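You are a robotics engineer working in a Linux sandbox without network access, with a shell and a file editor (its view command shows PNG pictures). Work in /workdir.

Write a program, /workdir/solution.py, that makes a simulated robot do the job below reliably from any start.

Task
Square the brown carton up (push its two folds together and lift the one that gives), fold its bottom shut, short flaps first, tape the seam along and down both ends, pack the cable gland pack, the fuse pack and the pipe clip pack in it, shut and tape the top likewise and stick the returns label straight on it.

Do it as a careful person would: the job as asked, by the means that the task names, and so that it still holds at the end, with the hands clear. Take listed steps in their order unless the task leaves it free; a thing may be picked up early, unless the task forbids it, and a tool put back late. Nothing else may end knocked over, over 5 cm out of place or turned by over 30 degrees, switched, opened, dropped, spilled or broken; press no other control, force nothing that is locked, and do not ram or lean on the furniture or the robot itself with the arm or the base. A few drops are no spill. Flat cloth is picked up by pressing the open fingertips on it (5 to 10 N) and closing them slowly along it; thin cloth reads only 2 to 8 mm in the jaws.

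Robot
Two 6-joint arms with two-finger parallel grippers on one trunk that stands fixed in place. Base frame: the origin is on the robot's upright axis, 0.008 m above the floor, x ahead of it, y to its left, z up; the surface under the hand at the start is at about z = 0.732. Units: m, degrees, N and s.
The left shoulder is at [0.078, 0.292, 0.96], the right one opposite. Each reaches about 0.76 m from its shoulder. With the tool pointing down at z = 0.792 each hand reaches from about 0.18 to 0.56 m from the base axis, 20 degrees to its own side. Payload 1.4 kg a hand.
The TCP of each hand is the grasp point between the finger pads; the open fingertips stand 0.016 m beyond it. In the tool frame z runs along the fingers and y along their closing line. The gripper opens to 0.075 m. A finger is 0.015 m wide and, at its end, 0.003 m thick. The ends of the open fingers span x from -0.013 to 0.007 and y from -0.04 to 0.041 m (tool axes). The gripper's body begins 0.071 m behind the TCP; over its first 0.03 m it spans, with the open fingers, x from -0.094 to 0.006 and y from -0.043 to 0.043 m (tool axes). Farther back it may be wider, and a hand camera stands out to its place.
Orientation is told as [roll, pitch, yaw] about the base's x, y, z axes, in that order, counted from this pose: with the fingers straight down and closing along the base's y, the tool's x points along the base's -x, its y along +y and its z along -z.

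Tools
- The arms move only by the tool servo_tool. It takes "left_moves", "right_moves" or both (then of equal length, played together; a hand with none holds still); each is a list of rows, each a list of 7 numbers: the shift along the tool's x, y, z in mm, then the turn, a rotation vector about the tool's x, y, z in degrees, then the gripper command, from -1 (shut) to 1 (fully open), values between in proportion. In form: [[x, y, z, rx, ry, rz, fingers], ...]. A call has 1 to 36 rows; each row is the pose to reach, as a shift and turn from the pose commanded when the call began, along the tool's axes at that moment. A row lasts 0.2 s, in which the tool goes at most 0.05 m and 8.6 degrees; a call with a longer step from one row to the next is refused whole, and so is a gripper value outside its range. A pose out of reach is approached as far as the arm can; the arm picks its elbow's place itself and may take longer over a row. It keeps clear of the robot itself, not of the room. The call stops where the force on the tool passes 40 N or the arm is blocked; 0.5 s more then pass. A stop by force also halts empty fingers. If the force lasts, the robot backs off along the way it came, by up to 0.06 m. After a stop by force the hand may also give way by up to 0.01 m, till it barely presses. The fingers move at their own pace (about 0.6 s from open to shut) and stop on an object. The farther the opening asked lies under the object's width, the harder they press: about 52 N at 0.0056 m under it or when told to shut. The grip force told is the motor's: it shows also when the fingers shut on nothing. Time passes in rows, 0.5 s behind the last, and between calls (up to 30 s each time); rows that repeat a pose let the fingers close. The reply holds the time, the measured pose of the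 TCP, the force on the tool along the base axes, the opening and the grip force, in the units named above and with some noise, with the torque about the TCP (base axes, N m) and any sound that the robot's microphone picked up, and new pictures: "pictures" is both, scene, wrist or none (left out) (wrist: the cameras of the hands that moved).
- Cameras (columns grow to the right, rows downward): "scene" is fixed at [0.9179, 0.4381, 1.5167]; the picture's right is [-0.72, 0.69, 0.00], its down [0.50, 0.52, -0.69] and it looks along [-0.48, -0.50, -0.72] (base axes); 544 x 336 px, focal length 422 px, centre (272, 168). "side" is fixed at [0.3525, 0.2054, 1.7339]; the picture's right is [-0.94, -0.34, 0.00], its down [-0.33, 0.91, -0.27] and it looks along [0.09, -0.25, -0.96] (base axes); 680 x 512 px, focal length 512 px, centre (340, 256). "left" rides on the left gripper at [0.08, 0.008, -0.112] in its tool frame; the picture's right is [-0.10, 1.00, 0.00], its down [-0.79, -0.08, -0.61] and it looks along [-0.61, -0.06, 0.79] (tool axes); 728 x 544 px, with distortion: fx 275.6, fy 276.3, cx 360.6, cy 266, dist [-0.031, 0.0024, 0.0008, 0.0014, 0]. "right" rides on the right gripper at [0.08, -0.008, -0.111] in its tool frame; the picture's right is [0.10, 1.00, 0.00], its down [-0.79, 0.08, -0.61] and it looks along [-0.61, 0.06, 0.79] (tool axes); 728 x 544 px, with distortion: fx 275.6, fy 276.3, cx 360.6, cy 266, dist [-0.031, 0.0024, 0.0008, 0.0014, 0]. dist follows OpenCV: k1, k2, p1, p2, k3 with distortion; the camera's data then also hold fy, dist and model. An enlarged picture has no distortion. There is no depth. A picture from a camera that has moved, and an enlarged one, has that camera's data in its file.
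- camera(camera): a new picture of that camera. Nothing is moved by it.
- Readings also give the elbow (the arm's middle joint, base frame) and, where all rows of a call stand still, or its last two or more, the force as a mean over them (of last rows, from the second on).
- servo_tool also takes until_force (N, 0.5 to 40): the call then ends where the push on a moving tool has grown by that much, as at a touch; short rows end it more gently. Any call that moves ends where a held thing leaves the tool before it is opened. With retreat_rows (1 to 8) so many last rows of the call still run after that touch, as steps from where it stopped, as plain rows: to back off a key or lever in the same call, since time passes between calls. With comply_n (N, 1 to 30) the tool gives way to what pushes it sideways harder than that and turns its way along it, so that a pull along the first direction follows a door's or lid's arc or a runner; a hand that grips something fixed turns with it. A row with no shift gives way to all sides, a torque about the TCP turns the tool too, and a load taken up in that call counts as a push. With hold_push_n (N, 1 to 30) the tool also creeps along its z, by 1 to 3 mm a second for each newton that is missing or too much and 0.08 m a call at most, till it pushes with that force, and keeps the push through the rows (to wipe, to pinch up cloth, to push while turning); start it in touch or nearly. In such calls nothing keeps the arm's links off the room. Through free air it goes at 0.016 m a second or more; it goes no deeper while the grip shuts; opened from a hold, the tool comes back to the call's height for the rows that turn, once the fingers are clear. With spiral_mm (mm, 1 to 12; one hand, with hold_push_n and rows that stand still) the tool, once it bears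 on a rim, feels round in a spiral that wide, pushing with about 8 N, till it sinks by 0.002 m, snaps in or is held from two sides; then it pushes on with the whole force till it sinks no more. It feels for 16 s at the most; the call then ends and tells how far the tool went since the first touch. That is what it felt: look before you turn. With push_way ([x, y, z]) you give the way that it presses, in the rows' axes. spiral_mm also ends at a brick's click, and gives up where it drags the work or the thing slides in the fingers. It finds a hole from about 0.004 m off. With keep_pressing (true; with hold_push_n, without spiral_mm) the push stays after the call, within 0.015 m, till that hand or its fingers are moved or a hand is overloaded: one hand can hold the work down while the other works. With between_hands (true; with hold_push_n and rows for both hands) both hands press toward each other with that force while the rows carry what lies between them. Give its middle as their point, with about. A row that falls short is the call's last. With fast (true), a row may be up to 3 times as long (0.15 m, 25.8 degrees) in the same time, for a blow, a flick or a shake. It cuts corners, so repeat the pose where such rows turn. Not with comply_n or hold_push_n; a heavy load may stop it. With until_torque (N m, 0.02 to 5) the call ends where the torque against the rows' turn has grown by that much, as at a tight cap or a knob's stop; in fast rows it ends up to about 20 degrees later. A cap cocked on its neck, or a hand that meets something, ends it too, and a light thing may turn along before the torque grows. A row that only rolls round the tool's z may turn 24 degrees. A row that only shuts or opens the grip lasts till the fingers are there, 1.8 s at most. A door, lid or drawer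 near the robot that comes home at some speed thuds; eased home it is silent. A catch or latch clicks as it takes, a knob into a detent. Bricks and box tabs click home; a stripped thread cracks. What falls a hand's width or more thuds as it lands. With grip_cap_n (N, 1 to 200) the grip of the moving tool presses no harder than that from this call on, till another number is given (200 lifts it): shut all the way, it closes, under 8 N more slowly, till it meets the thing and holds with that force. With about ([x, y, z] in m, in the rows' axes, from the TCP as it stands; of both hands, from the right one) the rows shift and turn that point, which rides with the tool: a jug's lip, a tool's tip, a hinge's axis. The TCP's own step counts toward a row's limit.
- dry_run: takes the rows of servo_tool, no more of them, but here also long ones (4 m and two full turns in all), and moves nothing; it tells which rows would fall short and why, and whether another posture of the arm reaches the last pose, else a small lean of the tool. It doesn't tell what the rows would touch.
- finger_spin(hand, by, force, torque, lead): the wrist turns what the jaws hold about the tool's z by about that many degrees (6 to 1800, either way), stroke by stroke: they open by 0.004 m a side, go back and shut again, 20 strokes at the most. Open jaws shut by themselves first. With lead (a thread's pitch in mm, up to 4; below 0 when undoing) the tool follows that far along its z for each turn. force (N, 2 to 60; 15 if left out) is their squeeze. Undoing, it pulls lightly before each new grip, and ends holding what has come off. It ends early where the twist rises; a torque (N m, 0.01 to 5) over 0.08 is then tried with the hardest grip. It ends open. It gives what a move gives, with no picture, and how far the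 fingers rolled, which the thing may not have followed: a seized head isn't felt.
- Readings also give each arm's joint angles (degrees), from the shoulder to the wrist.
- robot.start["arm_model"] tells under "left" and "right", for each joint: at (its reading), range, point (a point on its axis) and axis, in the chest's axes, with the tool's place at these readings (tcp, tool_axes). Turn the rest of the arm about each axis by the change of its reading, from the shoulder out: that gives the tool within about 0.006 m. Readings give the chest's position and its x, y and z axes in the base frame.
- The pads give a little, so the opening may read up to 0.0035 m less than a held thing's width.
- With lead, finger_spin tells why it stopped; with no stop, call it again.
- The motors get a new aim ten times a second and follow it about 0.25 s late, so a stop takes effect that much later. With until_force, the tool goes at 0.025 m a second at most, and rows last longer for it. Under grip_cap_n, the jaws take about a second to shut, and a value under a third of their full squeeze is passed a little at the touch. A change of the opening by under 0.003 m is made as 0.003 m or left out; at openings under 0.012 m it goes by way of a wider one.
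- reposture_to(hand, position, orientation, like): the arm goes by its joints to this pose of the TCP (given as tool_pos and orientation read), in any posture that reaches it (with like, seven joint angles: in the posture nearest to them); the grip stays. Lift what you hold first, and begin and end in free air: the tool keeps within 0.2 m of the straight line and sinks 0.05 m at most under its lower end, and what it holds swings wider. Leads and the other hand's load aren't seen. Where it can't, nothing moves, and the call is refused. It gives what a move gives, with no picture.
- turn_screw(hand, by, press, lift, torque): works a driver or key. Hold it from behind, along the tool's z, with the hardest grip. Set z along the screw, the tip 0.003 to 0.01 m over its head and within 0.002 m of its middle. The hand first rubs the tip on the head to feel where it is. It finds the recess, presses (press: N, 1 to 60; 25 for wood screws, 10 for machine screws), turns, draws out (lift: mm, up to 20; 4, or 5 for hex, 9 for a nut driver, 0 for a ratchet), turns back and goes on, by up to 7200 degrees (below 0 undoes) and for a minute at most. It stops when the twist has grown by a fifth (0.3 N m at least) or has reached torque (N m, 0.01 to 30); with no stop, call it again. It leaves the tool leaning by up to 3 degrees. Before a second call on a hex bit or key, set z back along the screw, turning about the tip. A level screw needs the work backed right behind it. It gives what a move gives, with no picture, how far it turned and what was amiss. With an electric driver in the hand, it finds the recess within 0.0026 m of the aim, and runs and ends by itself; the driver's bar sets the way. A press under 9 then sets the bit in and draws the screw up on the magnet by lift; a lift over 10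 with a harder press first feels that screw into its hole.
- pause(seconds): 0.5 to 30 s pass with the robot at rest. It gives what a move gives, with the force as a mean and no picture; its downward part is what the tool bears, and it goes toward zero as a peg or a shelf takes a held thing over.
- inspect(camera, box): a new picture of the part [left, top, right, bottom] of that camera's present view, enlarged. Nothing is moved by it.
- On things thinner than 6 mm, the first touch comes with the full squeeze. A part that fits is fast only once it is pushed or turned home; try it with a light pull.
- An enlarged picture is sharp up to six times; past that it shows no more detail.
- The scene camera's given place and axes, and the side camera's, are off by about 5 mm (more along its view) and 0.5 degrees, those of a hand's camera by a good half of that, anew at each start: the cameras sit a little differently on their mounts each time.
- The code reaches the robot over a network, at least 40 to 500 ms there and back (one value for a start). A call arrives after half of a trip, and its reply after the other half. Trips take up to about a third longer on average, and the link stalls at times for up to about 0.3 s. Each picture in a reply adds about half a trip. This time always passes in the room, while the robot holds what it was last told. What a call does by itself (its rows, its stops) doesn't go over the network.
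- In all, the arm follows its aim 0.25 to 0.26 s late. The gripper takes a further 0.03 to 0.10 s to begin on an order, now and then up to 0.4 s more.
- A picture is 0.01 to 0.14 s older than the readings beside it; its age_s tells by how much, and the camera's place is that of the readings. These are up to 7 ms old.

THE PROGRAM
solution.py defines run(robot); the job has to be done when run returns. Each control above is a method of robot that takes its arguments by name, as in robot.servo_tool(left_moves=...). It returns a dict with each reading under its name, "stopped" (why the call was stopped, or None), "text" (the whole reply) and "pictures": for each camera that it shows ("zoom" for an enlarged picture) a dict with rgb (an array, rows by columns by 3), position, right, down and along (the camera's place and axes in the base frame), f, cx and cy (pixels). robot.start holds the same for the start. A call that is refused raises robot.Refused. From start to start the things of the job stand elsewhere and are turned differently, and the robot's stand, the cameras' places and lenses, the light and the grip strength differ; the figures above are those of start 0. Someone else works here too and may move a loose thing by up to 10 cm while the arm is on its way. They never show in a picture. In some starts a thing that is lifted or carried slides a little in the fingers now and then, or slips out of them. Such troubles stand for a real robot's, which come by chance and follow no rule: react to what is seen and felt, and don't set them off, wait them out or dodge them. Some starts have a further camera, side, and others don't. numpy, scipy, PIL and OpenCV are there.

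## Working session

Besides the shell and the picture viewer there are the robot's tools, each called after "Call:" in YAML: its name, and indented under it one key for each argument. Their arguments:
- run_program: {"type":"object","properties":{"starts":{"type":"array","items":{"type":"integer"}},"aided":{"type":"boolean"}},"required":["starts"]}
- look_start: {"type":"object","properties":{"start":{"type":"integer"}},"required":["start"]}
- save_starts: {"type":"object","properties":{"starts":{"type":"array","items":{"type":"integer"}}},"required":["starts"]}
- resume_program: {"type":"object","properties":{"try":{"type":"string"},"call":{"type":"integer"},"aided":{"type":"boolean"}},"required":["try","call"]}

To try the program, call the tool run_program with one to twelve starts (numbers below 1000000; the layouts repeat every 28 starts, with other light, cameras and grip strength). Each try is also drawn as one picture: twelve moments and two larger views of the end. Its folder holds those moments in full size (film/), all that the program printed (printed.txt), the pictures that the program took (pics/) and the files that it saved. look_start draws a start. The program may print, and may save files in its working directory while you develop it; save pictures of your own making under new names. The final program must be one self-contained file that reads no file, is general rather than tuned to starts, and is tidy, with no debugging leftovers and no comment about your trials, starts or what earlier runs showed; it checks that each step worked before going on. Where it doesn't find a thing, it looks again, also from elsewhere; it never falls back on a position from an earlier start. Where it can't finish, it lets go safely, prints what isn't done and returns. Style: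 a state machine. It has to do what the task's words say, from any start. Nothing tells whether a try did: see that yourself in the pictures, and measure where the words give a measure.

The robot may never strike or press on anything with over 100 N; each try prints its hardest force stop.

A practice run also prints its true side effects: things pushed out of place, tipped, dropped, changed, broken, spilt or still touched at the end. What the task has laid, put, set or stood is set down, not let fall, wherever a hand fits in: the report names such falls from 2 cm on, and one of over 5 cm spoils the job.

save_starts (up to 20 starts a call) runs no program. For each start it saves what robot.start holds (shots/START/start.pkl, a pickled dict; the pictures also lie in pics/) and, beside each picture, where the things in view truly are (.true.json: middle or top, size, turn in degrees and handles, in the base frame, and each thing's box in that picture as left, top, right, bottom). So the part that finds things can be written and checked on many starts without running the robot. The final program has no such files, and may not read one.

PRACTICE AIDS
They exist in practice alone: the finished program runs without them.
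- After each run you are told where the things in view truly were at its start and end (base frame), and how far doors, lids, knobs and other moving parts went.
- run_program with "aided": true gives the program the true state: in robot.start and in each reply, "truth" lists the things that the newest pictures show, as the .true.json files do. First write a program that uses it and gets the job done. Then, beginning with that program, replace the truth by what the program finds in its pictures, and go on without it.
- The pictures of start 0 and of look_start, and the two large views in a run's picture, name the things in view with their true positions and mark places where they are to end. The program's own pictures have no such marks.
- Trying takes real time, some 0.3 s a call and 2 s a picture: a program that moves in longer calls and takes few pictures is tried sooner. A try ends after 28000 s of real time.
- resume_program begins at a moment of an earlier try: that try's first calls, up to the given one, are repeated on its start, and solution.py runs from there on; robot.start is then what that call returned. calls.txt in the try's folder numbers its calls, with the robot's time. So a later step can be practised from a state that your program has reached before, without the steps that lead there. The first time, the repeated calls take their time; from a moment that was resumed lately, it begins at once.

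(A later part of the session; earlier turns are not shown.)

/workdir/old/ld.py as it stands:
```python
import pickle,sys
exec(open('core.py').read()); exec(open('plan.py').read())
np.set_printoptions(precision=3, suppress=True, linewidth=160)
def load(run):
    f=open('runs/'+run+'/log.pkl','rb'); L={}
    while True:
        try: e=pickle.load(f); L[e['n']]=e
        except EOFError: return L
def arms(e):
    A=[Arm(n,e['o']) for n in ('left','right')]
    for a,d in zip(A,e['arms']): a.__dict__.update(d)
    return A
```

```bash
cd /workdir && cat job0.py job9.py dev.py
```

```text
# ---------------------------------------------------------------- the job

LENS, AXIS, GAZE = np.array([0.08, 0, -0.112]), unit([-0.61, 0, 0.79]), unit([-0.36, 0, 0.93])
REST = np.array([0, -8, 98, 76, 90, 0.0])


class Looking:
    """Finding things, and the first two states of the job."""

    def __init__(self, robot):
        self.body = Body(robot)
        self.left, self.right = self.body.arms
        self.eyes = Eyes(self.body)
        self.room, self.done = Room(), set()
        self.carton = self.work = self.home = self.park = self.lost = None

    def lookouts(self, arm, point, distances, obstacles, steep=0.55, most=400):
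        """Poses from which an arm's camera looks down at a point."""
        R = ATTITUDES[(ATTITUDES @ GAZE)[:, 2] < -steep]
        poses = np.concatenate([at(point, R, LENS + d * GAZE) for d in distances])
        poses = poses[ik(arm.sign, poses[:, 0])[0][:, 1] > -20]
        far = np.abs(ik(arm.sign, poses[:, 0])[0] - arm.q).mean(1)
        other = self.body.other(arm)
        return Options(arm, poses, [obstacles + [Balls(other.balls(other.q))]], arm.gap, far / most * 10, most, touch=False)

    def rest(self, arm, obstacles, swing=0):
        self.body.travel(arm, fk(arm.sign, REST + [swing, 0, 0, 0, 0, 0])[0], obstacles, 0)

    def withdraw(self, arm):
        """An arm stops pressing, draws back and goes to rest."""
        self.body.go(arm, [arm.goal, way_out(arm)], speed=0.06)
        self.rest(arm, self.obstacles())

    def survey(self):
        """Finds the flat carton and the leaflet roughly."""
        room, eyes = self.room, self.eyes
        air = [Block(pose((0.5, 0, room.z)), (2, 3, 0.24))]
        for swing in (10, -25):
            for arm in self.body.arms[::-1]:
                self.rest(arm, air, swing)
            views = {camera: eyes.view(camera) for camera in eyes.tones}
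            for view in views.values():
                view.balance()
            found = [thing.candidates(list(views.values()), room.z, thing.region) for thing in (room.flat, room.leaflet)]
            if all(some and some[0][0] > 0.2 for some in found):
                room.flat.T, room.leaflet.T = (place(some[0][1], room.z) for some in found)
                eyes.tones = {camera: view.balance(app(room.flat.T, cuboid((0.3, 0.18, 0)))) for camera, view in views.items()}
                return self.measure
        raise Setback('the carton is not to be seen')

    def measure(self):
        """Calibrates arms and cameras on the flat carton and finds everything else in the same pictures."""
        room, body, eyes = self.room, self.body, self.eyes
        middle = room.flat.T[:3, 3]
        air = [Block(pose((0.5, 0, room.z)), (2, 3, 0.19)),
               Block(room.leaflet.T @ SLANT, (0.48, 0.14, 0.36), (0, 0.04, 0.17))]
        shots = [Shot(camera, pose(), eyes.view(camera)) for camera in eyes.fixed]
        for arm in body.arms:
            options = self.lookouts(arm, middle, (0.28, 0.34, 0.41), air, most=4000)
            poses = options.poses[options.cost < options.cost.min() + 0.9, 0]
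            q, chosen = ik(arm.sign, poses)[0], [0]
            while len(chosen) < 9:
                chosen.append(cdist(q / q.std(0), q[chosen] / q.std(0)).min(1).argmax())
            while chosen:
                body.travel(arm, poses[chosen.pop(np.abs(q[chosen] - arm.q).max(1).argmin())], air, 0)
                shots.append(Shot(arm.name, arm.told, eyes.view(arm.name)))
            for swing in (15, -20):
                self.rest(arm, air, swing)
                shots.append(Shot(arm.name, arm.told, eyes.view(arm.name)))
        errors, mounts, x = calibrate(shots, room.flat.pieces, [*middle[:2], heading(room.flat.T[:, 0]), room.z])
        for arm in body.arms:
            arm.calibrate(*errors[arm.name])
        eyes.mounts = mounts
        views, room.z = [shot.view for shot in shots], x[3]

        def slots(T):
            points = np.array([[(x, y, 0.012) for x in np.linspace(-0.039, -0.031, 9)] for y in (-0.11, -0.08, 0.08, 0.11)])
            readings = [view.read('light', app(T, points)) for view in views]
            return np.mean(np.concatenate([np.ptp(light, axis=1)[seen.all(1)] for light, seen in readings]))

        room.flat.T = max((place(x + [0, 0, turn, 0], room.z) for turn in (0, 180)), key=slots)
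        room.find_edge(views)
        room.leaflet.find(views, room.z, 0.2)
        for thing in [room.gun, room.label] + room.packs:
            if not thing.find(views, room.z, 0.4):
                self.seek(thing, air)
        return self.arrange

    def seek(self, thing, obstacles):
        """Looks over a thing's part of the table from several places."""
        arm = self.right if thing is self.room.gun else self.left
        for x, y in ((0.5, 0.3), (0.35, 0.5), (0.65, 0.5), (0.7, 0.1), (0.3, 0.1)):
            point = np.array([x, y if arm is self.left else -0.2 - y, self.room.z])
            self.body.travel(arm, self.lookouts(arm, point, (0.33, 0.41, 0.5), obstacles).best().poses[0], obstacles, 0)
            if thing.find([self.eyes.view(arm.name)], self.room.z):
                return
        raise Setback('the %s is not to be seen' % thing.name)

    def glances(self, point, radius):
        """Views of a place from the fixed cameras and from the hands that face it and press on nothing."""
        views = self.eyes.close_ups(point, radius)
        for arm in self.body.arms:
            if unit(point - app(arm.T, LENS)) @ arm.T[:3, :3] @ AXIS > cos(55) and not arm.force.any():
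                views.append(self.eyes.view(arm.name))
        return views

    def unscreened(self, views, point):
        """Hides the carton in those views in which it stands before a point."""
        for view in views:
            if self.carton and apart(view.T, self.carton.B)[0] < apart(view.T, pose(point))[0]:
                view.hidden |= view.mask(self.carton.pieces())
        return views

    def sight(self, thing):
        """Looks where a thing is now. Returns whether it was seen at once and where it was before."""
        was, middle = thing.T, app(thing.T, thing.middle)
        views = self.unscreened(self.glances(middle, 0.13 + thing.size.max() / 2), middle)
        if not thing.find(views, self.room.z):
            self.seek(thing, self.obstacles())
            return False
        distance, angle = apart(was, thing.T)
        return distance < 0.015 and angle < 10

    def obstacles(self, *without):
        return self.room.around(*without) + (self.carton.blocks() if self.carton else [self.room.flat.block()])

    def glimpse(self, loose=()):
        """Looks at the carton from where the cameras are. Returns whether it was made out."""
        views = self.glances(self.carton.B[:3, 3], 0.27)
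        best = self.carton.find(views, loose)
        for other in [self.carton.at(B) for B in self.carton.others if best < 0.8]:
            share = other.find(views, loose)
            if share > best + 0.05:
                best, self.carton = share, other
        if best:
            self.carton.others = []
        return best > 0

    def locate(self, loose=()):
        """Finds where the opened carton is, how square, and how its loose flaps stand."""
        for arm in [None] + [arm for arm in self.body.arms if not arm.force.any() and not arm.weight]:
            if arm:
                self.look_at(arm, self.carton.B[:3, 3], (0.3, 0.36, 0.43))
            if self.glimpse(loose):
                return self.carton.B
        raise Setback('the carton is not as it should be')

    def fetch(self, arm, thing, planner):
        """Lifts a thing as the planner says, and returns where that has it go. If it slides in the fingers it is taken anew."""
        body, load = self.body, thing.load
        for _ in range(7):
            taken, held, spot = planner()
            body.travel(arm, backed(thing.T @ taken), self.obstacles(), load.gap)
            if not self.sight(thing):
                continue
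            T = thing.T @ taken
            body.go(arm, backed(T, 0.05), speed=0.1)
            body.settle(arm)
            body.go(arm, T, speed=0.06)
            if np.linalg.norm(arm.error()) < 0.012:
                body.settle(arm, tries=1)
                if abs(body.grip(arm, 0, load.force) - load.width) < 0.005:
                    thing.held = held
                    body.go(thing.burden(arm, held), shifted(T, 0.018 * Z), speed=0.08)
                    if self.feel(arm, thing):
                        return spot
                    if thing.held is not None:
                        body.go(arm, shifted(arm.goal, (thing.T - arm.T @ inv(thing.held))[2, 3] * Z), speed=0.05)
            self.release(arm, thing)
            self.sight(thing)
        raise Setback('the %s cannot be taken' % thing.name)

    def put(self, arm, thing, spot):
        """Carries what an arm holds to a spot, sets it down and lets go of it."""
        body = self.body
        body.travel(arm, shifted(spot @ thing.held, 0.025 * Z), self.obstacles())
        self.check_hold(arm, thing)
        body.go(arm, shifted(spot @ thing.held, 0.012 * Z), speed=0.1)
        body.settle(arm)
        body.go(arm, shifted(spot @ thing.held, -0.001 * Z), speed=0.04)
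        self.release(arm, thing)
        thing.T = spot
        self.sight(thing)

    def bring(self, ways):
        """Takes the arms to their waypoints through free air, the left one first."""
        obstacles = self.obstacles()
        if self.left.clearance(ik(1, ways[self.left].T)[0], [Balls(self.right.balls(self.right.q))]) < 0.05:
            self.rest(self.right, obstacles, 10)
        for arm, way in ways.items():
            self.body.travel(arm, way.T, obstacles, way.gap)

    def slide(self, arms, path, points, around):
        """Fingertips press on top of a thing, at points of it, and lead it along a path."""
        body = self.body
        plans = dict(zip(arms, plan_slide(arms, path, points, around)))
        self.bring({arm: Way(shifted(plan.poses[0], 0.03 * Z), gap=0) for arm, plan in plans.items()})
        body.move(**{arm.name: [plan.poses[0], Way(plan.poses[0], -6 * Z)] for arm, plan in plans.items()}, speed=0.05)
        body.move(**{arm.name: [Way(T, 4.5 * unit(T[:3, 3] - S[:3, 3]) - 6 * Z) for S, T in zip(plan.poses, plan.poses[1:])]
                     for arm, plan in plans.items()}, speed=0.06)
        ends = {arm.name: shifted(arm.goal, arm.error()) for arm in arms}
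        body.move(**{name: [Way(T, -4 * Z), T, shifted(T, 0.04 * Z)] for name, T in ends.items()}, speed=0.1)

    def put_aside(self, pack, claimed):
        """Moves a pack to within easy reach and off the claimed points. One that lies too far to be taken is drawn nearer."""
        arm, room = self.left, self.room
        if not in_reach(arm, room, pack):
            path = plan_draw(room, pack, self.obstacles(pack)[1:])
            self.slide([arm], path, [pack.size[2] * Z], room.around())
            pack.T = path[-1]
            self.look_at(arm, pack.T[:3, 3], (0.25, 0.33))
            self.sight(pack)
        self.put(arm, pack, self.fetch(arm, pack, lambda: plan_aside(arm, room, pack, self.work, claimed, self.obstacles(pack))))

    def feel(self, arm, thing):
        """Looks how a thing lies in the hand, if it is still there. Returns whether it is seen to lie much as it did."""
        was, thing.held = thing.held, None
        arm.carry()
        if not arm.gap > 0.01 > arm.order:
            return False
        seen = thing.find_hold(self.eyes.view(arm.name), arm.T, was)
        thing.held = was if seen is None else seen
        thing.burden(arm, thing.held)
        return seen is not None and apart(was, seen)[0] < 0.008

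    def release(self, arm, thing):
        arm.carry()
        thing.held = None
        self.body.go(arm, arm.goal)
        self.body.grip(arm, thing.load.gap)
        back = backed(arm.goal)
        self.body.go(arm, [back, shifted(back, max(0, self.room.z + thing.size[2] + 0.02 - app(back, TIP)[2]) * Z)], speed=0.1)
        self.body.clear(arm)

    def moved(self):
        """Whether the carton is seen to have been moved since the last look."""
        was = self.carton.B
        return self.glimpse() and apart(was, self.carton.B)[0] > 0.007

    def look_at(self, arm, point, distances, steep=0.55):
        obstacles = self.obstacles()
        self.body.travel(arm, self.lookouts(arm, point, distances, obstacles, steep).best().poses[0], obstacles)

    def stand_by(self, arm, blocks):
        """An arm goes to rest as near to the work as it can without being in the way of these blocks."""
        swing = next((swing for swing in (10, 0, -10, -20, -30) if arm.clearance(REST + [swing, 0, 0, 0, 0, 0], blocks, 0) > 0.06), -40)
        self.rest(arm, self.obstacles(), swing)

    def check_hold(self, arm, thing):
        self.feel(arm, thing)
        if thing.held is None:
            self.lost = thing
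            raise Setback('the %s has slipped from the hand' % thing.name)


# The states in their order. A setback sends the job back to the first one of its line.
STAGES = [('survey', 'measure'), ('arrange', 'square'), ('stand',), ('turn_gun',), ('fold_short_flaps',), ('fold_long_flap',),
          ('take_gun', 'cover', 'start_tape', 'finish_tape'), ('park_gun',), ('turn_over',), ('turn',), ('take_pack', 'stow_pack'),
          ('return_gun',), ('take_label', 'lay_label', 'press_label', 'check_label')]
TASKS = ['square the carton', 'fold the bottom', 'tape the bottom', 'pack the cable gland pack', 'pack the fuse pack',
         'pack the pipe clip pack', 'fold the top', 'tape the top', 'put the tape gun back', 'stick the label on straight']
MOST_ENTRIES, MOST_SETBACKS = 16, 4


class Job(Labelling):
    """The state machine. Each state is a method that returns the next one."""

    def run(self, state):
        entries, setbacks = Counter(), Counter()
        while state:
            name = state.__name__
            entries[name] += 1
            try:
                if entries[name] > MOST_ENTRIES:
                    raise Setback('this step is not getting anywhere')
                state = self.enter(state)
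            except (Setback, self.body.robot.Refused) as setback:
                print('%s: %s' % (name, setback))
                setbacks[name] += 1
                go_on = self.recover() and setbacks[name] < MOST_SETBACKS
                state = go_on and getattr(self, next(stage[0] for stage in STAGES if name in stage))
        left = [task for task in TASKS if task not in self.done]
        print('Not done: %s.' % ', '.join(left) if left else 'The job is done.')

    def enter(self, state):
        return state()

    def recover(self):
        """Returns whether the hands could be brought clear."""
        for _ in range(3):
            try:
                self.come_away()
                return True
            except (Setback, self.body.robot.Refused) as setback:
                print('recover: %s' % setback)
        return False

    def come_away(self):
        """Both hands stop pressing, put back what they hold and go to rest. What they have lost is looked for."""
        body, room = self.body, self.room
        if self.work is None:
            return
        body.move(*(arm.goal for arm in body.arms))
        self.retrace()
        for thing in [room.gun] + room.packs:
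            if thing.held is not None:
                self.put(self.right if thing is room.gun else self.left, thing, thing.T)
        thing, self.lost = self.lost, None
        if thing and not (thing in room.packs and self.carton and self.inside(thing)):
            self.sight(thing)

    def retrace(self):
        """The hands go back the way they came since they were last in free air. From there the empty ones go to rest."""
        body, busy = self.body, list(self.body.arms)
        trail, body.trail = body.trail, []
        try:
            while busy and trail:
                for arm in [arm for arm in busy if trail[-1].get(arm, 0) is None]:
                    if arm.order:
                        arm.carry()
                    if not arm.weight:
                        self.rest(arm, self.obstacles())
                    busy.remove(arm)
                ways = {arm.name: way for arm, way in trail.pop().items() if arm in busy}
                if ways:
                    body.move(**ways, speed=0.08)
        finally:
            body.trail = trail
            body.clear(*(arm for arm in body.arms if arm not in busy))


def run(robot):
    job = Job(robot)
    job.run(job.survey)


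# ================================================================ development harness (not part of the final program)
import pickle, io, time, traceback
np.set_printoptions(precision=3, suppress=True, linewidth=160)
_G = globals(); _print = print; _log = _pk = None
def print(*a): _print(*a, file=_log, flush=True)
def fmt(v, k=1): return ','.join(f'{x * k:.0f}' for x in v)
def leeway(sign, T):
    q, slack = ik(sign, T); return np.minimum(np.minimum(q - JOINT_LOW, JOINT_HIGH - q).min(-1), slack * 1000)
class D: n = 0; truth = {}; fresh = {}; job = None; o = None; pics = 0; t0 = time.time(); views = []
class Counted:
    def __init__(s, r): s.r = r; s.start = r.start; s.Refused = r.Refused
    def __getattr__(s, name):
        def call(**kw):
            D.n += 1
            return getattr(s.r, name)(**kw)
        return call
class Pk(pickle.Pickler):
    def persistent_id(s, o):
        if isinstance(o, Counted): return 'robot'
        if isinstance(o, type) and _G.get(o.__name__) is o: return o.__name__
def dumps(o):
    f = io.BytesIO(); Pk(f).dump(o); return f.getvalue()
def loads(b, robot=None):
    u = pickle.Unpickler(io.BytesIO(b)); u.persistent_load = lambda n: robot if n == 'robot' else _G[n]; return u.load()
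def _vget(v):
    d = dict(v.__dict__, colours={}); d['rgb'] = cv2.imencode('.jpg', (v.rgb / v.gains).clip(0, 255).round().astype('u1'), [1, 97, 7, 0x111111])[1]; d['hidden'] = cv2.imencode('.png', v.hidden)[1]; return d
def _vset(v, d):
    v.__dict__.update(d); v.rgb = cv2.imdecode(d['rgb'], 1).astype('f4') * v.gains; v.hidden = cv2.imdecode(d['hidden'], 0)
View.__getstate__, View.__setstate__ = _vget, _vset
def patch(cls):
    def deco(f):
        old = getattr(cls, f.__name__); setattr(cls, f.__name__, lambda s, *a, **k: f(old, s, *a, **k)); return _G.get(f.__name__)
    return deco
def record(kind, **k): pickle.dump((kind, D.n, dumps(dict(k, truth=D.truth, fresh=list(D.fresh)))), _pk); _pk.flush()
def carton_text():
    c = D.fresh.get('brown carton')
    d = {''.join(w[0] for w in n.split()[2:]): t['now'] for n, t in D.fresh.items() if 'now' in t}
    w = d.get('lw', d.get('rw', 180 - d.get('bw', 999)))
    return 'wall %.0f ' % w + ' '.join(f'{k}={v:.0f}' for k, v in sorted(d.items()) if k[-1] == 'f' and abs(v) > 1.5) + (' @%s y%.0f t%.0f' % (fmt(np.add(c['centre'], D.fresh.get('brown carton back wall', c)['centre']), 500), c['yaw'], c['tilt']) if c else '')
def arm_text(a): return f"{a.name[0]} {fmt(app(a.T, a.contact), 1000)} e {fmt(a.error(), 1000)} F {fmt(a.push())} g {a.gap * 1000:.0f}"
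def hooks():
    @patch(Body)
    def take(old, s, o):
        D.fresh = {t['name']: t for t in o.get('truth') or []}; D.truth.update(D.fresh); D.o = o
        if o.get('stopped'): print('!STOP', D.n, o['stopped'][:150])
        for k in o:
            if 'out of reach' in k: print('!SHORT', D.n, k[:5], str(o[k])[-90:])
        h = re.findall('heard: (.*)', o.get('text', ''))
        if h and h != ['rip']: print('!SOUND', D.n, h)
        return old(s, o) if 'left_tool_pos' in o else o
    @patch(Body)
    def play(old, s, rows, options):
        for arm in rows[0]:
            T = np.array([r[arm][0] for r in rows]); T = T[leeway(arm.sign, T).argmin()]
            if leeway(arm.sign, T) < 0.01: print('!reach', D.n + 1, arm.name, ik(arm.sign, T)[0].round(0))
        r = old(s, rows, options)
        who = [f for f in traceback.extract_stack() if f.name not in ('play', '<lambda>', 'move', 'go')][-1]
        print(' ', D.n, who.name, ' | '.join(arm_text(a) for a in rows[0]), '#', carton_text(), 'rip' * ('rip' in s.heard))
        record('move', arms=s.arms); return r
    @patch(Eyes)
    def view(old, s, camera, box=None):
        v = old(s, camera, box); v.n = D.n; record('view', view=v, camera=camera, arms=s.body.arms); return v
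    @patch(Carton)
    def find(old, s, views, loose):
        r = old(s, views, loose); print('~', D.n, 'carton', r, len(views), 'share %.2f' % D.share, fmt(s.B[:3, 3], 1000), 'y%.1f c%.0f' % (heading(s.B[:, 0]), s.corner), fmt(s.upper), '#', carton_text()); record('fit', views=[v.n for v in views], pieces=carton_pieces(s.B, s.upper, s.lower, s.corner)); return r
    @patch(Thing)
    def find(old, s, views, *a):
        r = old(s, views, *a)
        if s.T is not None: record('fit', views=[v.n for v in views], pieces=[app(s.T, p) for p in s.pieces])
        if len(views) < 9: t = D.truth.get(s.name.replace('tape', 'blue tape').replace('carton', 'brown carton')); print('~', D.n, s.name, r, len(views), 'share %.2f' % D.share, r and (fmt(s.T[:2, 3], 1000), round(heading(s.T[:, 0]))), t and (fmt(t['centre'], 1000), t['yaw']))
        return r
    @patch(Thing)
    def find_hold(old, s, view, tool, held):
        r = old(s, view, tool, held); views = [view]; t = D.fresh.get(s.name.replace('tape', 'blue tape'))
        if r is not None: record('fit', views=[v.n for v in views], pieces=[app(tool @ inv(r), p) for p in s.pieces]); d = inv(held) @ r
        print('~', D.n, 'hold', r is not None and (fmt(d[:3, 3], 1000), fmt(rotvec(d[:3, :3])), fmt(app(tool @ inv(r), s.middle), 1000)), t and (fmt(t['centre'], 1000), t['tilt'])); return r
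    def fit2(*a, fit=fit):
        r = fit(*a); D.share = r[1]; return r
    _G['fit'] = fit2
    @patch(Job)
    def enter(old, s, state):
        record('state', job=s, state=state.__name__); print('=', D.n, state.__name__, '%.0fs' % (time.time() - D.t0), carton_text())
        if state.__name__ in UNTIL and D.n > (RESUME or {'n': 0})['n']:
            UNTIL.remove(state.__name__)
            if state.__name__ not in UNTIL: return None
        try: return old(s, state)
        except Setback as e:
            print('!SETBACK', D.n, e, [f.name + ':%d' % f.lineno for f in traceback.extract_tb(e.__traceback__) if f.name not in ('enter', '<lambda>')]); raise
def upgrade(room):
    room.packs.sort(key=lambda p: -p.size[2])
    things = lambda r: [r.flat, r.gun, r.label, r.leaflet] + r.packs
    for old, new in zip(things(room), things(Room())): old.__dict__ = {**new.__dict__, **{k: v for k, v in old.__dict__.items() if k in ('T', 'held')}}
    return room
def run(robot):
    global _log, _pk
    _log, _pk = open('log.txt', 'w'), open('log.pkl', 'wb'); hooks(); robot = Counted(robot)
    if RESUME:
        e = loads(RESUME['state'], robot); job, state, D.n, D.truth = e['job'], RESUME.get('as') or e['state'], RESUME['n'], e['truth']; upgrade(job.room); job.carton and job.carton.__dict__.setdefault('others', [])
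    else: job, state = Job(robot), 'survey'
    job.__dict__.setdefault('lost', None); job.__dict__.setdefault('done', {'pack the ' + p.name for p in job.__dict__.get('packed', [])}); job.body.__dict__.setdefault('trail', [dict.fromkeys(job.body.arms)]); D.job = job; job.body.take(robot.start)
    try: job.run(getattr(job, state))
    except Setback: pass
    except Exception: print('!CRASH', traceback.format_exc())
    print('= end', D.n, '%.0fs' % (time.time() - D.t0), carton_text())
```

```bash
cd /workdir && cat lg sm last; cat ld.py; ls runs 2>/dev/null | tail -5; ls -d */ | head -20
```

```text
#!/usr/bin/env python3
"""lg run from to [flags]: log lines between states or call numbers. flags: p position, e error, F force, g gap, l/r one arm, - only events"""
import sys,re,glob
run,a,b=sys.argv[1:4]; fl=(sys.argv[4:] or ['e'])[0]; on=False; last=set(); out=[]; n=0; pw=''
for l in open(glob.glob('runs/'+run.replace('_','_start') +'/log.txt')[0]):
    w=l.split()
    if not w: continue
    if w[0].isdigit(): n=int(w[0])
    if w[0]=='=' and w[2]==a or a.isdigit() and n>=int(a): on=True
    if on and out and (w[0]=='=' and w[2]==b or b.isdigit() and n>int(b)): break
    if not on or w[1:2]==['travel']: continue
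    l,_,t=l.strip().partition('#'); t=t.replace('wall ','w').replace('f=','').split(); new=[x for x in t if x not in last or x=='rip']; last=set(t) or last
    if w[0].isdigit():
        if '-' in fl: continue
        l=w[0]+(' '+w[1])*(w[1]!=pw); pw=w[1]
        for m in re.finditer(r'([lr]) (\S+) e (\S+) F (\S+) g (\S+)',' '.join(w)):
            if m[1] in fl or not set('lr')&set(fl): l+=' '+m[1]+' '.join(k*(k!='e')+v for k,v in zip('peFg',m.groups()[1:]) if k in fl)
    out.append(' '.join([l.strip()[:160]]+new).replace('-0,','0,'))
print(' | '.join(out))
#!/usr/bin/env python3
"""sm RUN[_start] [n]: states and the first n events of each start"""
import sys,glob,re
for f in sorted(glob.glob('runs/'+sys.argv[1].replace('_','_start')+'*/log.txt')):
    out=[]; st=''; k=0; N=int((sys.argv[2:] or [4])[0]); last=''
    for l in open(f):
        w=l.split()
        if l.startswith('= end'): out.append('END in %s %s'%(last,' '.join(w[2:4])))
        elif l[0]=='=': st=last='%s@%s'%(w[2],w[1])
        elif l[0]=='!' and 'snap' not in l or re.match(r'\w*Error',l):
            k+=1
            if k<=N or 'Error' in l: out.append((st+' ' if st else '')+re.sub(r"; the commanded.*|stopped in |'|:\d{3,4}",'',l.strip())[:130]); st=''
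    print(f.split('start')[1].split('/')[0]+': '+' | '.join(out),'(%d events)'%k)
#!/bin/sh
ls -d runs/* | tail -1 | cut -d/ -f2 | sed 's/start//'
import mk,sys,glob
exec(compile(mk.source()+open('dev.py').read(),'solution.py','exec')); print=_print
def load(run,kind): return [(n,loads(b)) for k,n,b in mk.records(run) if k==kind]
def state(run,name,k=0): return [e for n,e in load(run,'state') if e['state']==name][k]
def draw(v,*shapes,w=None):
    im=(v.rgb*(1-0.4*v.hidden[...,None]*[0,1,0])).clip(0,255).astype('u1')[...,::-1].copy()
    for pieces,c in zip(shapes,[(0,255,0),(0,0,255),(255,0,255)]*9):
        for p in v.project(v.outline(pieces,0.006)[0]): cv2.circle(im,(int(p[0]+.5),int(p[1]+.5)),1,c,-1)
    return im
def sheet(ims,cols,w):
    h=w*3//4; o=[]
    for i in ims:
        k=min(w/i.shape[1],h/i.shape[0]); i=cv2.resize(i,None,fx=k,fy=k,interpolation=cv2.INTER_AREA)[:h,:w]; c=np.zeros((h,w,3),'u1'); c[:i.shape[0],:i.shape[1]]=i; o.append(c)
    o+=[o[0]*0]*(-len(o)%cols); cv2.imwrite('v/m.png',np.vstack([np.hstack(o[i:i+cols]) for i in range(0,len(o),cols)]))
def true_pose(name,T):
    t=T[{'carton':'brown carton','tape gun':'blue tape gun'}.get(name,name)]; R=rot(Z,t['yaw'])
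    p=np.array(t['centre'])+R@{'carton':[.075,0,0],'tape gun':[.038,.003,0],'leaflet':[0,-.0965,0]}.get(name,[0,0,0]); p[2]=T['fuse pack']['foot_top_z'][0]
    return pose(p,R)
def exact(T):
    ref={'':(0,0),' left wall':(-.035,0),' back wall':(.15,0),' right wall':(.185,0)}
    for e,s in (('top',1),('bottom',-1)): ref.update({' front %s flap'%e:(0,s*.088),' back %s flap'%e:(.15,s*.088),' left %s flap'%e:(-.035,s*.0845),' right %s flap'%e:(.185,s*.0845)})
    a=np.array([(*v,0) for k,v in ref.items() if 'brown carton'+k in T])-[.075,0,0]; b=np.array([T['brown carton'+k]['centre'] for k in ref if 'brown carton'+k in T])
    r=least_squares(lambda x:(app(place(x,0),a)-b)[:,:2].ravel(),[*b.mean(0)[:2],T['brown carton']['yaw']]); return np.r_[r.x,T['brown carton']['centre'][2]-.002]
def fits(run,*ns,w=400,cols=4):
    V={n:e['view'] for n,e in [(n,loads(b)) for k,n,b in mk.records(run) if k=='view' and any(m-5<=n<=m for m in ns)]}
    sheet([draw(V[k],e['pieces']) for n,e in load(run,'fit') if n in ns for k in e['views']],cols,w)
def arms_at(run,m): return [loads(b)['arms'] for k,n,b in mk.records(run) if k in('move','view') and n==m][0]
def pics(run,*ns): return [loads(b)['view'].rgb.clip(0,255).astype('u1')[...,::-1] for k,n,b in mk.records(run.replace('_','_start')) if k=='view' and n in ns]
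def vw(run,n): return [loads(b) for k,m,b in mk.records(run.replace('_','_start')) if k=='view' and m==n][0]
104_start69
104_start70
104_start71
104_start72
105_start72
old/
pics/
runs/
shots/
start0/
v/
```

```bash
cd /workdir && ./lg 105_72 217 246 peFg | tr '|' '\n' | cut -c1-170
```

```text
~ 227 carton 0.9041095890410958 4 share 0.90 414,-87,875 y-44.7 c87 68,-1,68,-0 w87 lb69 rb70 @420,-86,876 y-46 t90 
 228 fold_long_flap lp420,26,964 0,2,-4 F1,-1,-1 g65 rp446,-147,962 0,1,-2 F1,0,-0 g0 
 229 lp419,27,934 -2,1,-4 F3,-2,-4 g65 rp441,-147,918 -5,1,-6 F1,0,-4 g0 lb96 rb98 
 230 lp416,23,935 3,5,-3 F-8,4,1 g35 rp441,-148,918 -5,0,-6 F1,0,-4 g0 bb11 lb98 
 231 lp409,16,932 2,4,-1 F-5,2,-1 g11 rp442,-148,918 -4,0,-6 F1,0,-4 g0 bb48 lb90 rb97 @420,-92,876 y-45 
 232 grip lp407,15,929 0,3,-4 F-3,1,-1 g3 w88 bb58 @420,-90,876 y-44 
 233 fold_long_flap lp403,6,934 -3,-4,2 F-3,3,-2 g3 rp445,-148,1022 -1,0,-2 F-1,0,1 g0 w87 bb61 ft2 lb91 rb90 @416,-102,886 y-47 t88 
 ~ 237 carton 0.0 3 share 0.47 414,-87,875 y-44.7 c87 88,62,88,-0 @415,-102,886 
 239 shut_flap rp448,-73,960 3,3,1 F0,0,1 g0 
 240 settle rp447,-75,961 2,1,1 F-1,-1,1 g0 bb62 
 241 shut_flap lp403,6,935 -3,-5,3 F-3,3,1 g14 rp448,-75,956 7,5,5 F-1,-2,-5 g0 w88 bb55 lb90 rb89 @408,-107,884 y-49 t90 
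 242 lp352,33,939 -2,-6,-5 F-6,5,2 g14 w89 bb53 rb88 @358,-78,880 y-50 t87 
 243 rp444,-78,942 5,5,2 F-1,-1,-5 g0 w90 bb54 rb87 @355,-78,879 t88 
 244 rp448,-74,931 10,10,4 F-1,-1,-8 g0 @352,-81,878 y-51 t89 
 !STOP 246 stopped in row 4 (left hand): the held thing left the tool; the commanded pose is now the measured one
```

```bash
cd /workdir && ./lg 104_65 fold_long_flaps take_gun peFg | tr '|' '\n' | cut -c1-170; ls runs/105_start72/pics | head -30
```

```text
= 173 fold_long_flaps 288s wall 87 lbf=70 rbf=70 @438,-73,872 y-47 t90 
 ~ 177 carton 0.6900489396411092 4 share 0.69 437,-73,871 y-46.9 c89 68,-2,68,-1 w87 lb70 rb70 @438,-73,872 y-47 t90 
 ~ 183 carton 0.6004813477737665 4 share 0.60 436,-73,871 y-47.0 c88 68,-2,68,-1 
 184 fold_long_flaps lp446,40,963 0,1,-2 F1,-1,-0 g65 rp467,-131,955 0,2,-5 F0,-1,2 g0 
 185 lp444,42,929 -3,1,-5 F1,-1,-3 g65 rp463,-131,915 -4,3,-5 F0,-1,-2 g0 lb99 rb96 @438,-74,872 
 186 lp441,39,933 2,5,-2 F-2,1,-2 g35 rp464,-131,915 -3,3,-5 F0,-1,-2 g0 bb8 lb97 
 !STOP 187 stopped in row 6 (left hand): the held thing left the tool; the commanded pose is now the measured one 
 188 lp433,30,929 0,3,-0 F-3,2,-1 g9 rp465,-134,916 -2,0,-4 F0,0,-2 g0 bb50 lb89 @440,-78,873 y-46 
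 189 grip lp431,30,927 -1,2,-2 F-3,2,-1 g3 bb57 lb90 rb98 @440,-78,874 
 190 fold_long_flaps lp430,31,926 -1,1,-1 F-2,1,-5 g3 rp466,-133,1018 -1,1,-2 F0,0,-0 g0 bb56 rb92 @438,-79,874 
 ~ 194 carton 0.5947368421052631 3 share 0.59 437,-78,871 y-46.4 c88 90,57,90,0 w88 ft2 rb89 
 195 shut_flap rp371,-133,977 -2,0,-4 F0,0,0 g0 
 196 settle rp373,-133,982 1,0,0 F-2,-1,2 g0 
 197 shut_flap lp475,-29,930 -3,-2,-1 F-1,-1,-5 g3 rp382,-126,982 2,-1,0 F2,2,0 g0 w87 bb57 fb8 
 198 lp474,-30,930 -3,-2,-1 F-3,-1,-5 g3 rp385,-123,982 2,0,1 F4,3,-1 g0 fb11 
 199 lp474,-31,930 -3,-3,-1 F-3,-2,-5 g3 rp390,-118,981 3,1,3 F4,4,-1 g0 fb17 @439,-78,874 
 200 lp475,-29,929 -2,-1,-2 F-5,-2,-5 g3 rp395,-113,976 3,1,2 F5,4,-2 g0 bt2 fb22 @441,-76,874 y-45 
 201 lp478,-27,929 -1,0,-4 F0,-5,-5 g3 rp403,-109,972 3,-1,3 F5,5,-4 g0 bb53 fb28 @442,-75,872 
 202 lp478,-27,930 -1,-1,-4 F0,-5,-6 g3 rp410,-102,965 3,-1,2 F5,5,-6 g0 bb48 fb40 lb88 
 203 lp477,-28,931 -3,-3,-5 F0,-5,-5 g3 rp416,-96,951 4,1,-2 F3,3,-7 g0 w88 bb41 fb60 lb89 rb88 @440,-76,872 
 204 lp477,-28,931 -4,-3,-5 F1,-4,-5 g3 rp418,-94,939 4,1,-4 F2,2,-8 g0 bb40 fb74 ft2 @440,-77,872 
 205 lp478,-27,931 -3,-2,-5 F2,-3,-5 g3 rp418,-93,925 1,0,-7 F0,1,-10 g0 bb39 fb90 ft3 lb90 rb90 @439,-78,872 
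 206 lp480,-25,931 -1,0,-5 F1,-1,-5 g3 rp422,-90,923 3,-1,-1 F2,1,-13 g0 @440,-78,872 
 207 fold_long_flaps lp437,37,944 -1,0,-1 F5,-3,-2 g50 rp423,-90,922 4,0,-2 F0,0,-15 g0 bb32 @439,-78,872 
 208 lp384,79,960 -1,0,0 F-1,0,0 g50 
 ~ 212 carton 0.6305609284332688 3 share 0.63 437,-77,871 y-45.6 c88 90,32,90,90 
 213 shut_flap lp445,-8,971 2,1,-6 F0,1,3 g0 
 214 settle lp443,-10,976 0,-1,-1 F0,2,5 g0 
 215 shut_flap lp435,-17,970 -1,-2,-1 F-1,-1,2 g0 rp423,-90,922 4,0,-2 F0,0,-15 g0 bb41 bt-2 ft4 @438,-78,872 
 216 lp428,-23,964 -4,-5,-2 F-2,0,1 g0 rp423,-89,922 5,1,-2 F0,0,-15 g0 bb49 bt-3 ft7 @436,-81,871 
 217 lp424,-27,958 -5,-6,-2 F-2,0,-0 g0 rp423,-89,922 5,1,-2 F0,0,-14 g0 bb55 @434,-82,871 
 218 lp422,-29,953 -5,-6,1 F-2,0,-2 g0 rp423,-89,922 5,1,-2 F0,0,-14 g0 bb61 
 219 lp419,-31,943 -6,-7,-1 F-2,1,-2 g0 rp423,-89,922 5,1,-2 F0,0,-15 g0 bb73 bt-2 ft6 @436,-81,871 
 220 lp420,-30,933 -3,-4,-1 F-1,1,-3 g0 rp423,-90,922 5,0,-2 F0,0,-15 g0 bb82 ft4 @438,-79,872 
 221 lp421,-30,924 -2,-1,0 F0,0,-6 g0 rp423,-90,922 4,0,-2 F0,0,-15 g0 bb90 @438,-78,872 
 223 fold_long_flaps lp445,-5,989 -3,-1,-2 F0,2,5 g0 rp394,-115,987 -2,0,-1 F-3,-2,4 g0 bb52 fb53 lb89 rb89 @440,-76,872
249_zoom.json
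249_zoom.png
250_zoom.json
250_zoom.png
251_left.json
251_left.png
252_right.json
252_right.png
255_zoom.json
255_zoom.png
256_zoom.json
256_zoom.png
257_left.json
257_left.png
258_right.json
258_right.png
267_zoom.json
267_zoom.png
268_zoom.json
268_zoom.png
269_right.json
269_right.png
281_zoom.json
281_zoom.png
282_zoom.json
282_zoom.png
283_left.json
283_left.png
284_right.json
284_right.png
```

```bash
cd /workdir && ./lg 104_72 228 256 eF | tr '|' '\n' | cut -c1-150; echo; ./lg 104_70 fold_long_flaps take_gun eF | tr '|' '\n' | cut -c1-150 | head -60
```

```text
228 fold_long_flaps l0,1,-3 F0,0,-0 r0,0,-1 F0,0,1 w87 lb69 rb70 @420,-86,876 y-46 t90 
 229 l-2,1,-5 F3,-2,-4 r-6,1,-6 F2,0,-4 w88 lb97 rb97 
 230 l2,4,-3 F-6,3,-0 r-6,0,-5 F2,0,-5 w87 bb10 
 231 l1,4,-0 F-5,2,-0 r-5,0,-5 F2,0,-5 bb45 lb89 rb96 @420,-92,876 y-44 
 232 grip l0,3,-4 F-6,3,0 bb55 lb90 rb97 @420,-91,877 
 233 fold_long_flaps l-1,1,-1 F-1,1,-5 r-3,-1,-2 F0,0,0 rb96 @420,-92,878 
 ~ 237 carton 0.8467336683417085 3 share 0.85 414,-93,875 y-43.3 c87 90,57,90,0 rb89 @420,-92,879 
 238 shut_flap r-1,0,-2 F2,1,-2 @420,-92,878 
 239 l-2,-2,-1 F-2,0,-5 r1,2,1 F2,2,-1 fb7 
 240 l-3,-2,-1 F-3,-1,-5 r1,1,-0 F3,3,-0 fb10 
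 241 l-2,-2,-1 F-5,-1,-4 r3,2,2 F5,5,-2 fb15 @422,-91,878 
 242 l-1,-1,-1 F-4,-3,-5 r0,0,-1 F5,5,-2 bt3 fb18 @424,-89,878 y-43 
 243 l3,4,-2 F-3,-5,-5 r-3,-5,-8 F5,6,-4 bb51 bt5 @432,-84,879 y-41 t91 
 244 l8,10,-4 F-4,-8,-5 r-11,-16,-27 F6,8,-3 bb46 bt8 lb89 @443,-75,876 y-37 t90 
 !SETBACK 244 a long flap is caught ['fold_long_flaps:1991', 'shut_flap:2032'] 
 fold_long_flaps: a long flap is caught 
 245 come_away l14,22,2 F-1,-3,-0 r-9,-13,-19 F1,2,2 bb44 fb10 lb88 @445,-68,877 y-36 
 246 retrace l14,22,2 F-1,-3,-0 r-9,-13,-19 F1,2,2 
 247 l12,14,8 F-3,-1,0 r-6,-3,-6 F-1,-1,3 w88 bb48 fb9 @442,-76,880 y-38 t88 
 248 l9,10,13 F-3,1,-0 r-3,-1,-1 F-1,-1,1 bb51 fb8 lb89 @438,-80,882 y-40 t87 
 249 l6,7,15 F-2,0,-1 r-2,0,0 F-1,-1,1 fb6 ft2 @436,-82,884 t86 
 250 l6,7,15 F-2,0,-1 r-1,1,1 F-2,-2,2 
 251 l6,7,15 F-2,0,-1 r-1,0,1 F-1,-1,1 
 252 l6,7,15 F-2,0,-1 r-1,1,1 F-2,-1,2 
 253 r0,1,1 F-2,-2,2 
 255 l3,4,16 F0,0,-1 bb52 @432,-88,886 y-42 t84 
 256 l3,2,14 F-1,0,-1 w87 bb44 lb88 @430,-91,883 t86

= 215 fold_long_flaps 309s wall 87 lbf=68 rbf=69 @438,-79,863 y-47 t90 
 ~ 219 carton 0.7393048128342246 4 share 0.74 431,-82,865 y-46.2 c88 68,-2,68,0 w87 lb68 rb69 @438,-79,863 y-47 t90 
 ~ 225 carton 0.7404371584699454 4 share 0.74 432,-82,865 y-47.5 c88 68,-2,68,0 
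 226 fold_long_flaps l-1,1,-1 F3,-2,-1 r1,0,-1 F0,0,1 
 227 l-3,1,-5 F2,-2,-4 r-3,0,-1 F1,0,-4 lb96 rb92 @438,-80,863 
 228 l1,6,-3 F-3,2,-1 r-3,-1,-1 F1,0,-4 bb10 lb97 y-46 
 229 l2,7,-1 F-4,1,-1 r-3,-3,-2 F1,0,-4 bb47 lb89 rb93 @437,-84,864 y-45 
 230 grip l0,7,-4 F-4,2,-0 bb56 lb90 rb94 @437,-83,864 
 231 fold_long_flaps l-1,2,-1 F-1,1,-5 r-1,-1,-0 F0,0,-0 rb93 @436,-84,865 
 ~ 235 carton 0.8370672097759674 3 share 0.84 429,-87,865 y-45.6 c87 90,57,90,0 rb89 
 236 shut_flap r1,0,-2 F1,1,-0 
 237 settle r1,-1,2 F-1,-1,1 @436,-83,865 
 238 shut_flap l-3,0,-1 F-1,-1,-5 r2,0,2 F1,1,0 fb7 
 239 l-3,0,-1 F-2,-1,-5 r2,0,2 F2,2,0 bb57 fb10 @438,-82,865 
 240 l-2,0,-1 F-3,-3,-5 r3,-1,3 F5,5,-2 fb15 @439,-82,865 y-44 
 241 l-1,2,-2 F-3,-4,-5 r0,-3,-2 F5,5,-2 bt3 fb17 @442,-78,866 y-43 
 242 l3,6,-2 F-3,-6,-5 r-1,-6,-8 F6,6,-3 bb53 bt5 fb20 @448,-74,866 y-42 
 243 l-1,-1,-3 F-3,-8,-6 r-3,-8,-16 F6,7,-4 bb47 bt3 fb50 lb89 @446,-78,864 y-43 
 244 l3,5,-4 F2,-5,-6 r-4,-8,-8 F5,5,-7 bb40 bt4 fb49 rb88 @448,-75,863 y-42 
 245 l7,11,-5 F1,-3,-5 r-4,-9,-4 F5,5,-8 bt7 fb65 @452,-71,863 y-41 
 246 l10,16,-5 F-1,-2,-5 r-4,-11,-3 F5,5,-8 bb39 bt9 fb85 lb90 rb89 @456,-66,862 y-40 
 247 l9,14,-5 F-1,-1,-4 r5,-1,5 F1,1,-5 w88 bt8 fb88 rb90 @454,-68,863 
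 248 fold_long_flaps l-1,1,-1 F4,-2,-2 r3,-1,2 F0,1,-9 bb32 fb90 ft5 @450,-74,863 
 249 l0,1,0 F-3,2,1 
 ~ 253 carton 0.7253012048192771 3 share 0.73 442,-76,865 y-41.0 c87 90,32,90,90 
 254 shut_flap l3,2,-2 F0,-1,-1 
 255 settle l0,2,-2 F-1,-1,-1 
 256 shut_flap l0,1,-2 F-1,-3,-2 r4,0,2 F0,1,-8 bb41 ft7 @448,-76,863 
 257 l-4,-2,-4 F-2,-3,-3 r4,2,2 F1,1,-8 bb50 ft8 @446,-77,863 
 258 l-5,-3,-3 F-2,-2,-3 r4,2,1 F0,0,-7 bb54 @444,-79,863 
 259 l-5,-5,-3 F-2,-2,-4 r4,2,1 F0,0,-7 bb63 
 260 l-5,-3,0 F-1,-2,-6 r4,2,1 F0,0,-8 bb69 
 261 l-3,-2,10 F0,-3,-9 r4,1,1 F0,0,-8 
 262 l-3,-1,14 F1,-4,-13 r4,1,0 F0,0,-8 @444,-80,863 
 263 l-2,0,18 F1,-4,-16 r4,1,0 F0,0,-8 
 264 l-1,2,18 F1,-5,-20 r4,1,0 F0,0,-8 
 265 l-1,4,15 F1,-6,-23 r4,0,0 F0,0,-8 
 !SETBACK 265 a long flap is caught ['fold_long_flaps:1997', 'shut_flap:2032'] 
 fold_long_flaps: a long flap is caught 
 266 come_away l3,0,21 F1,-5,-8 r7,1,4 F-1,0,-1 bb68 ft4 @446,-82,863 
 267 retrace l3,0,22 F1,-5,-8 r7,1,4 F-1,0,-0 
 268 l2,-1,22 F1,-4,-7 r7,1,4 F-1,0,-0 
 269 l1,-2,22 F1,-3,-6 r7,1,4 F-1,0,-0 
 270 l0,-3,20 F1,-2,-5 r7,2,5 F-1,0,-1 w87 bb66 fb88 
 271 l1,-3,16 F0,-1,-4 r7,2,5 F-1,0,-1 bb64 
 272 l2,-2,13 F0,-1,-3 r7,2,5 F-1,0,-1 bb55 rb89 y-39 
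 273 l2,-2,9 F-1,0,-1 r7,2,5 F-1,0,-1 bb49 fb87 
 274 l0,-1,6 F-1,1,-0 r7,2,5 F-1,0,-1 bb45 
 275 l-2,-1,6 F-1,1,0 r7,2,5 F-1,0,-1 bb41 
 276 l-2,-1,1 F0,1,1 r7,2,5 F-1,0,-0 bb39 
 277 l-2,0,-0 F-1,1,1 r7,2,5 F-1,0,-0 
 278 l-2,0,0 F0,1,1 
 279 l-1,-1,1 F0,1,1 ft3 
 281 r8,2,6 F-1,0,-1 
 282 r8,2,6 F-1,0,-1 
 283 r7,3,11 F-4,-3,2 fb76 ft2 lb89 rb88 @442,-83,863 
 284 r4,5,10 F-3,-3,3 fb66 @436,-86,863 y-38 
 285 r3,4,6 F-3,-2,2 fb58 @429,-94,863 
 286 r0,1,1 F-2,-2,2 w88 fb53 @426,-95,863 
 287 r-1,0,-2 F-2,-1,2 
```

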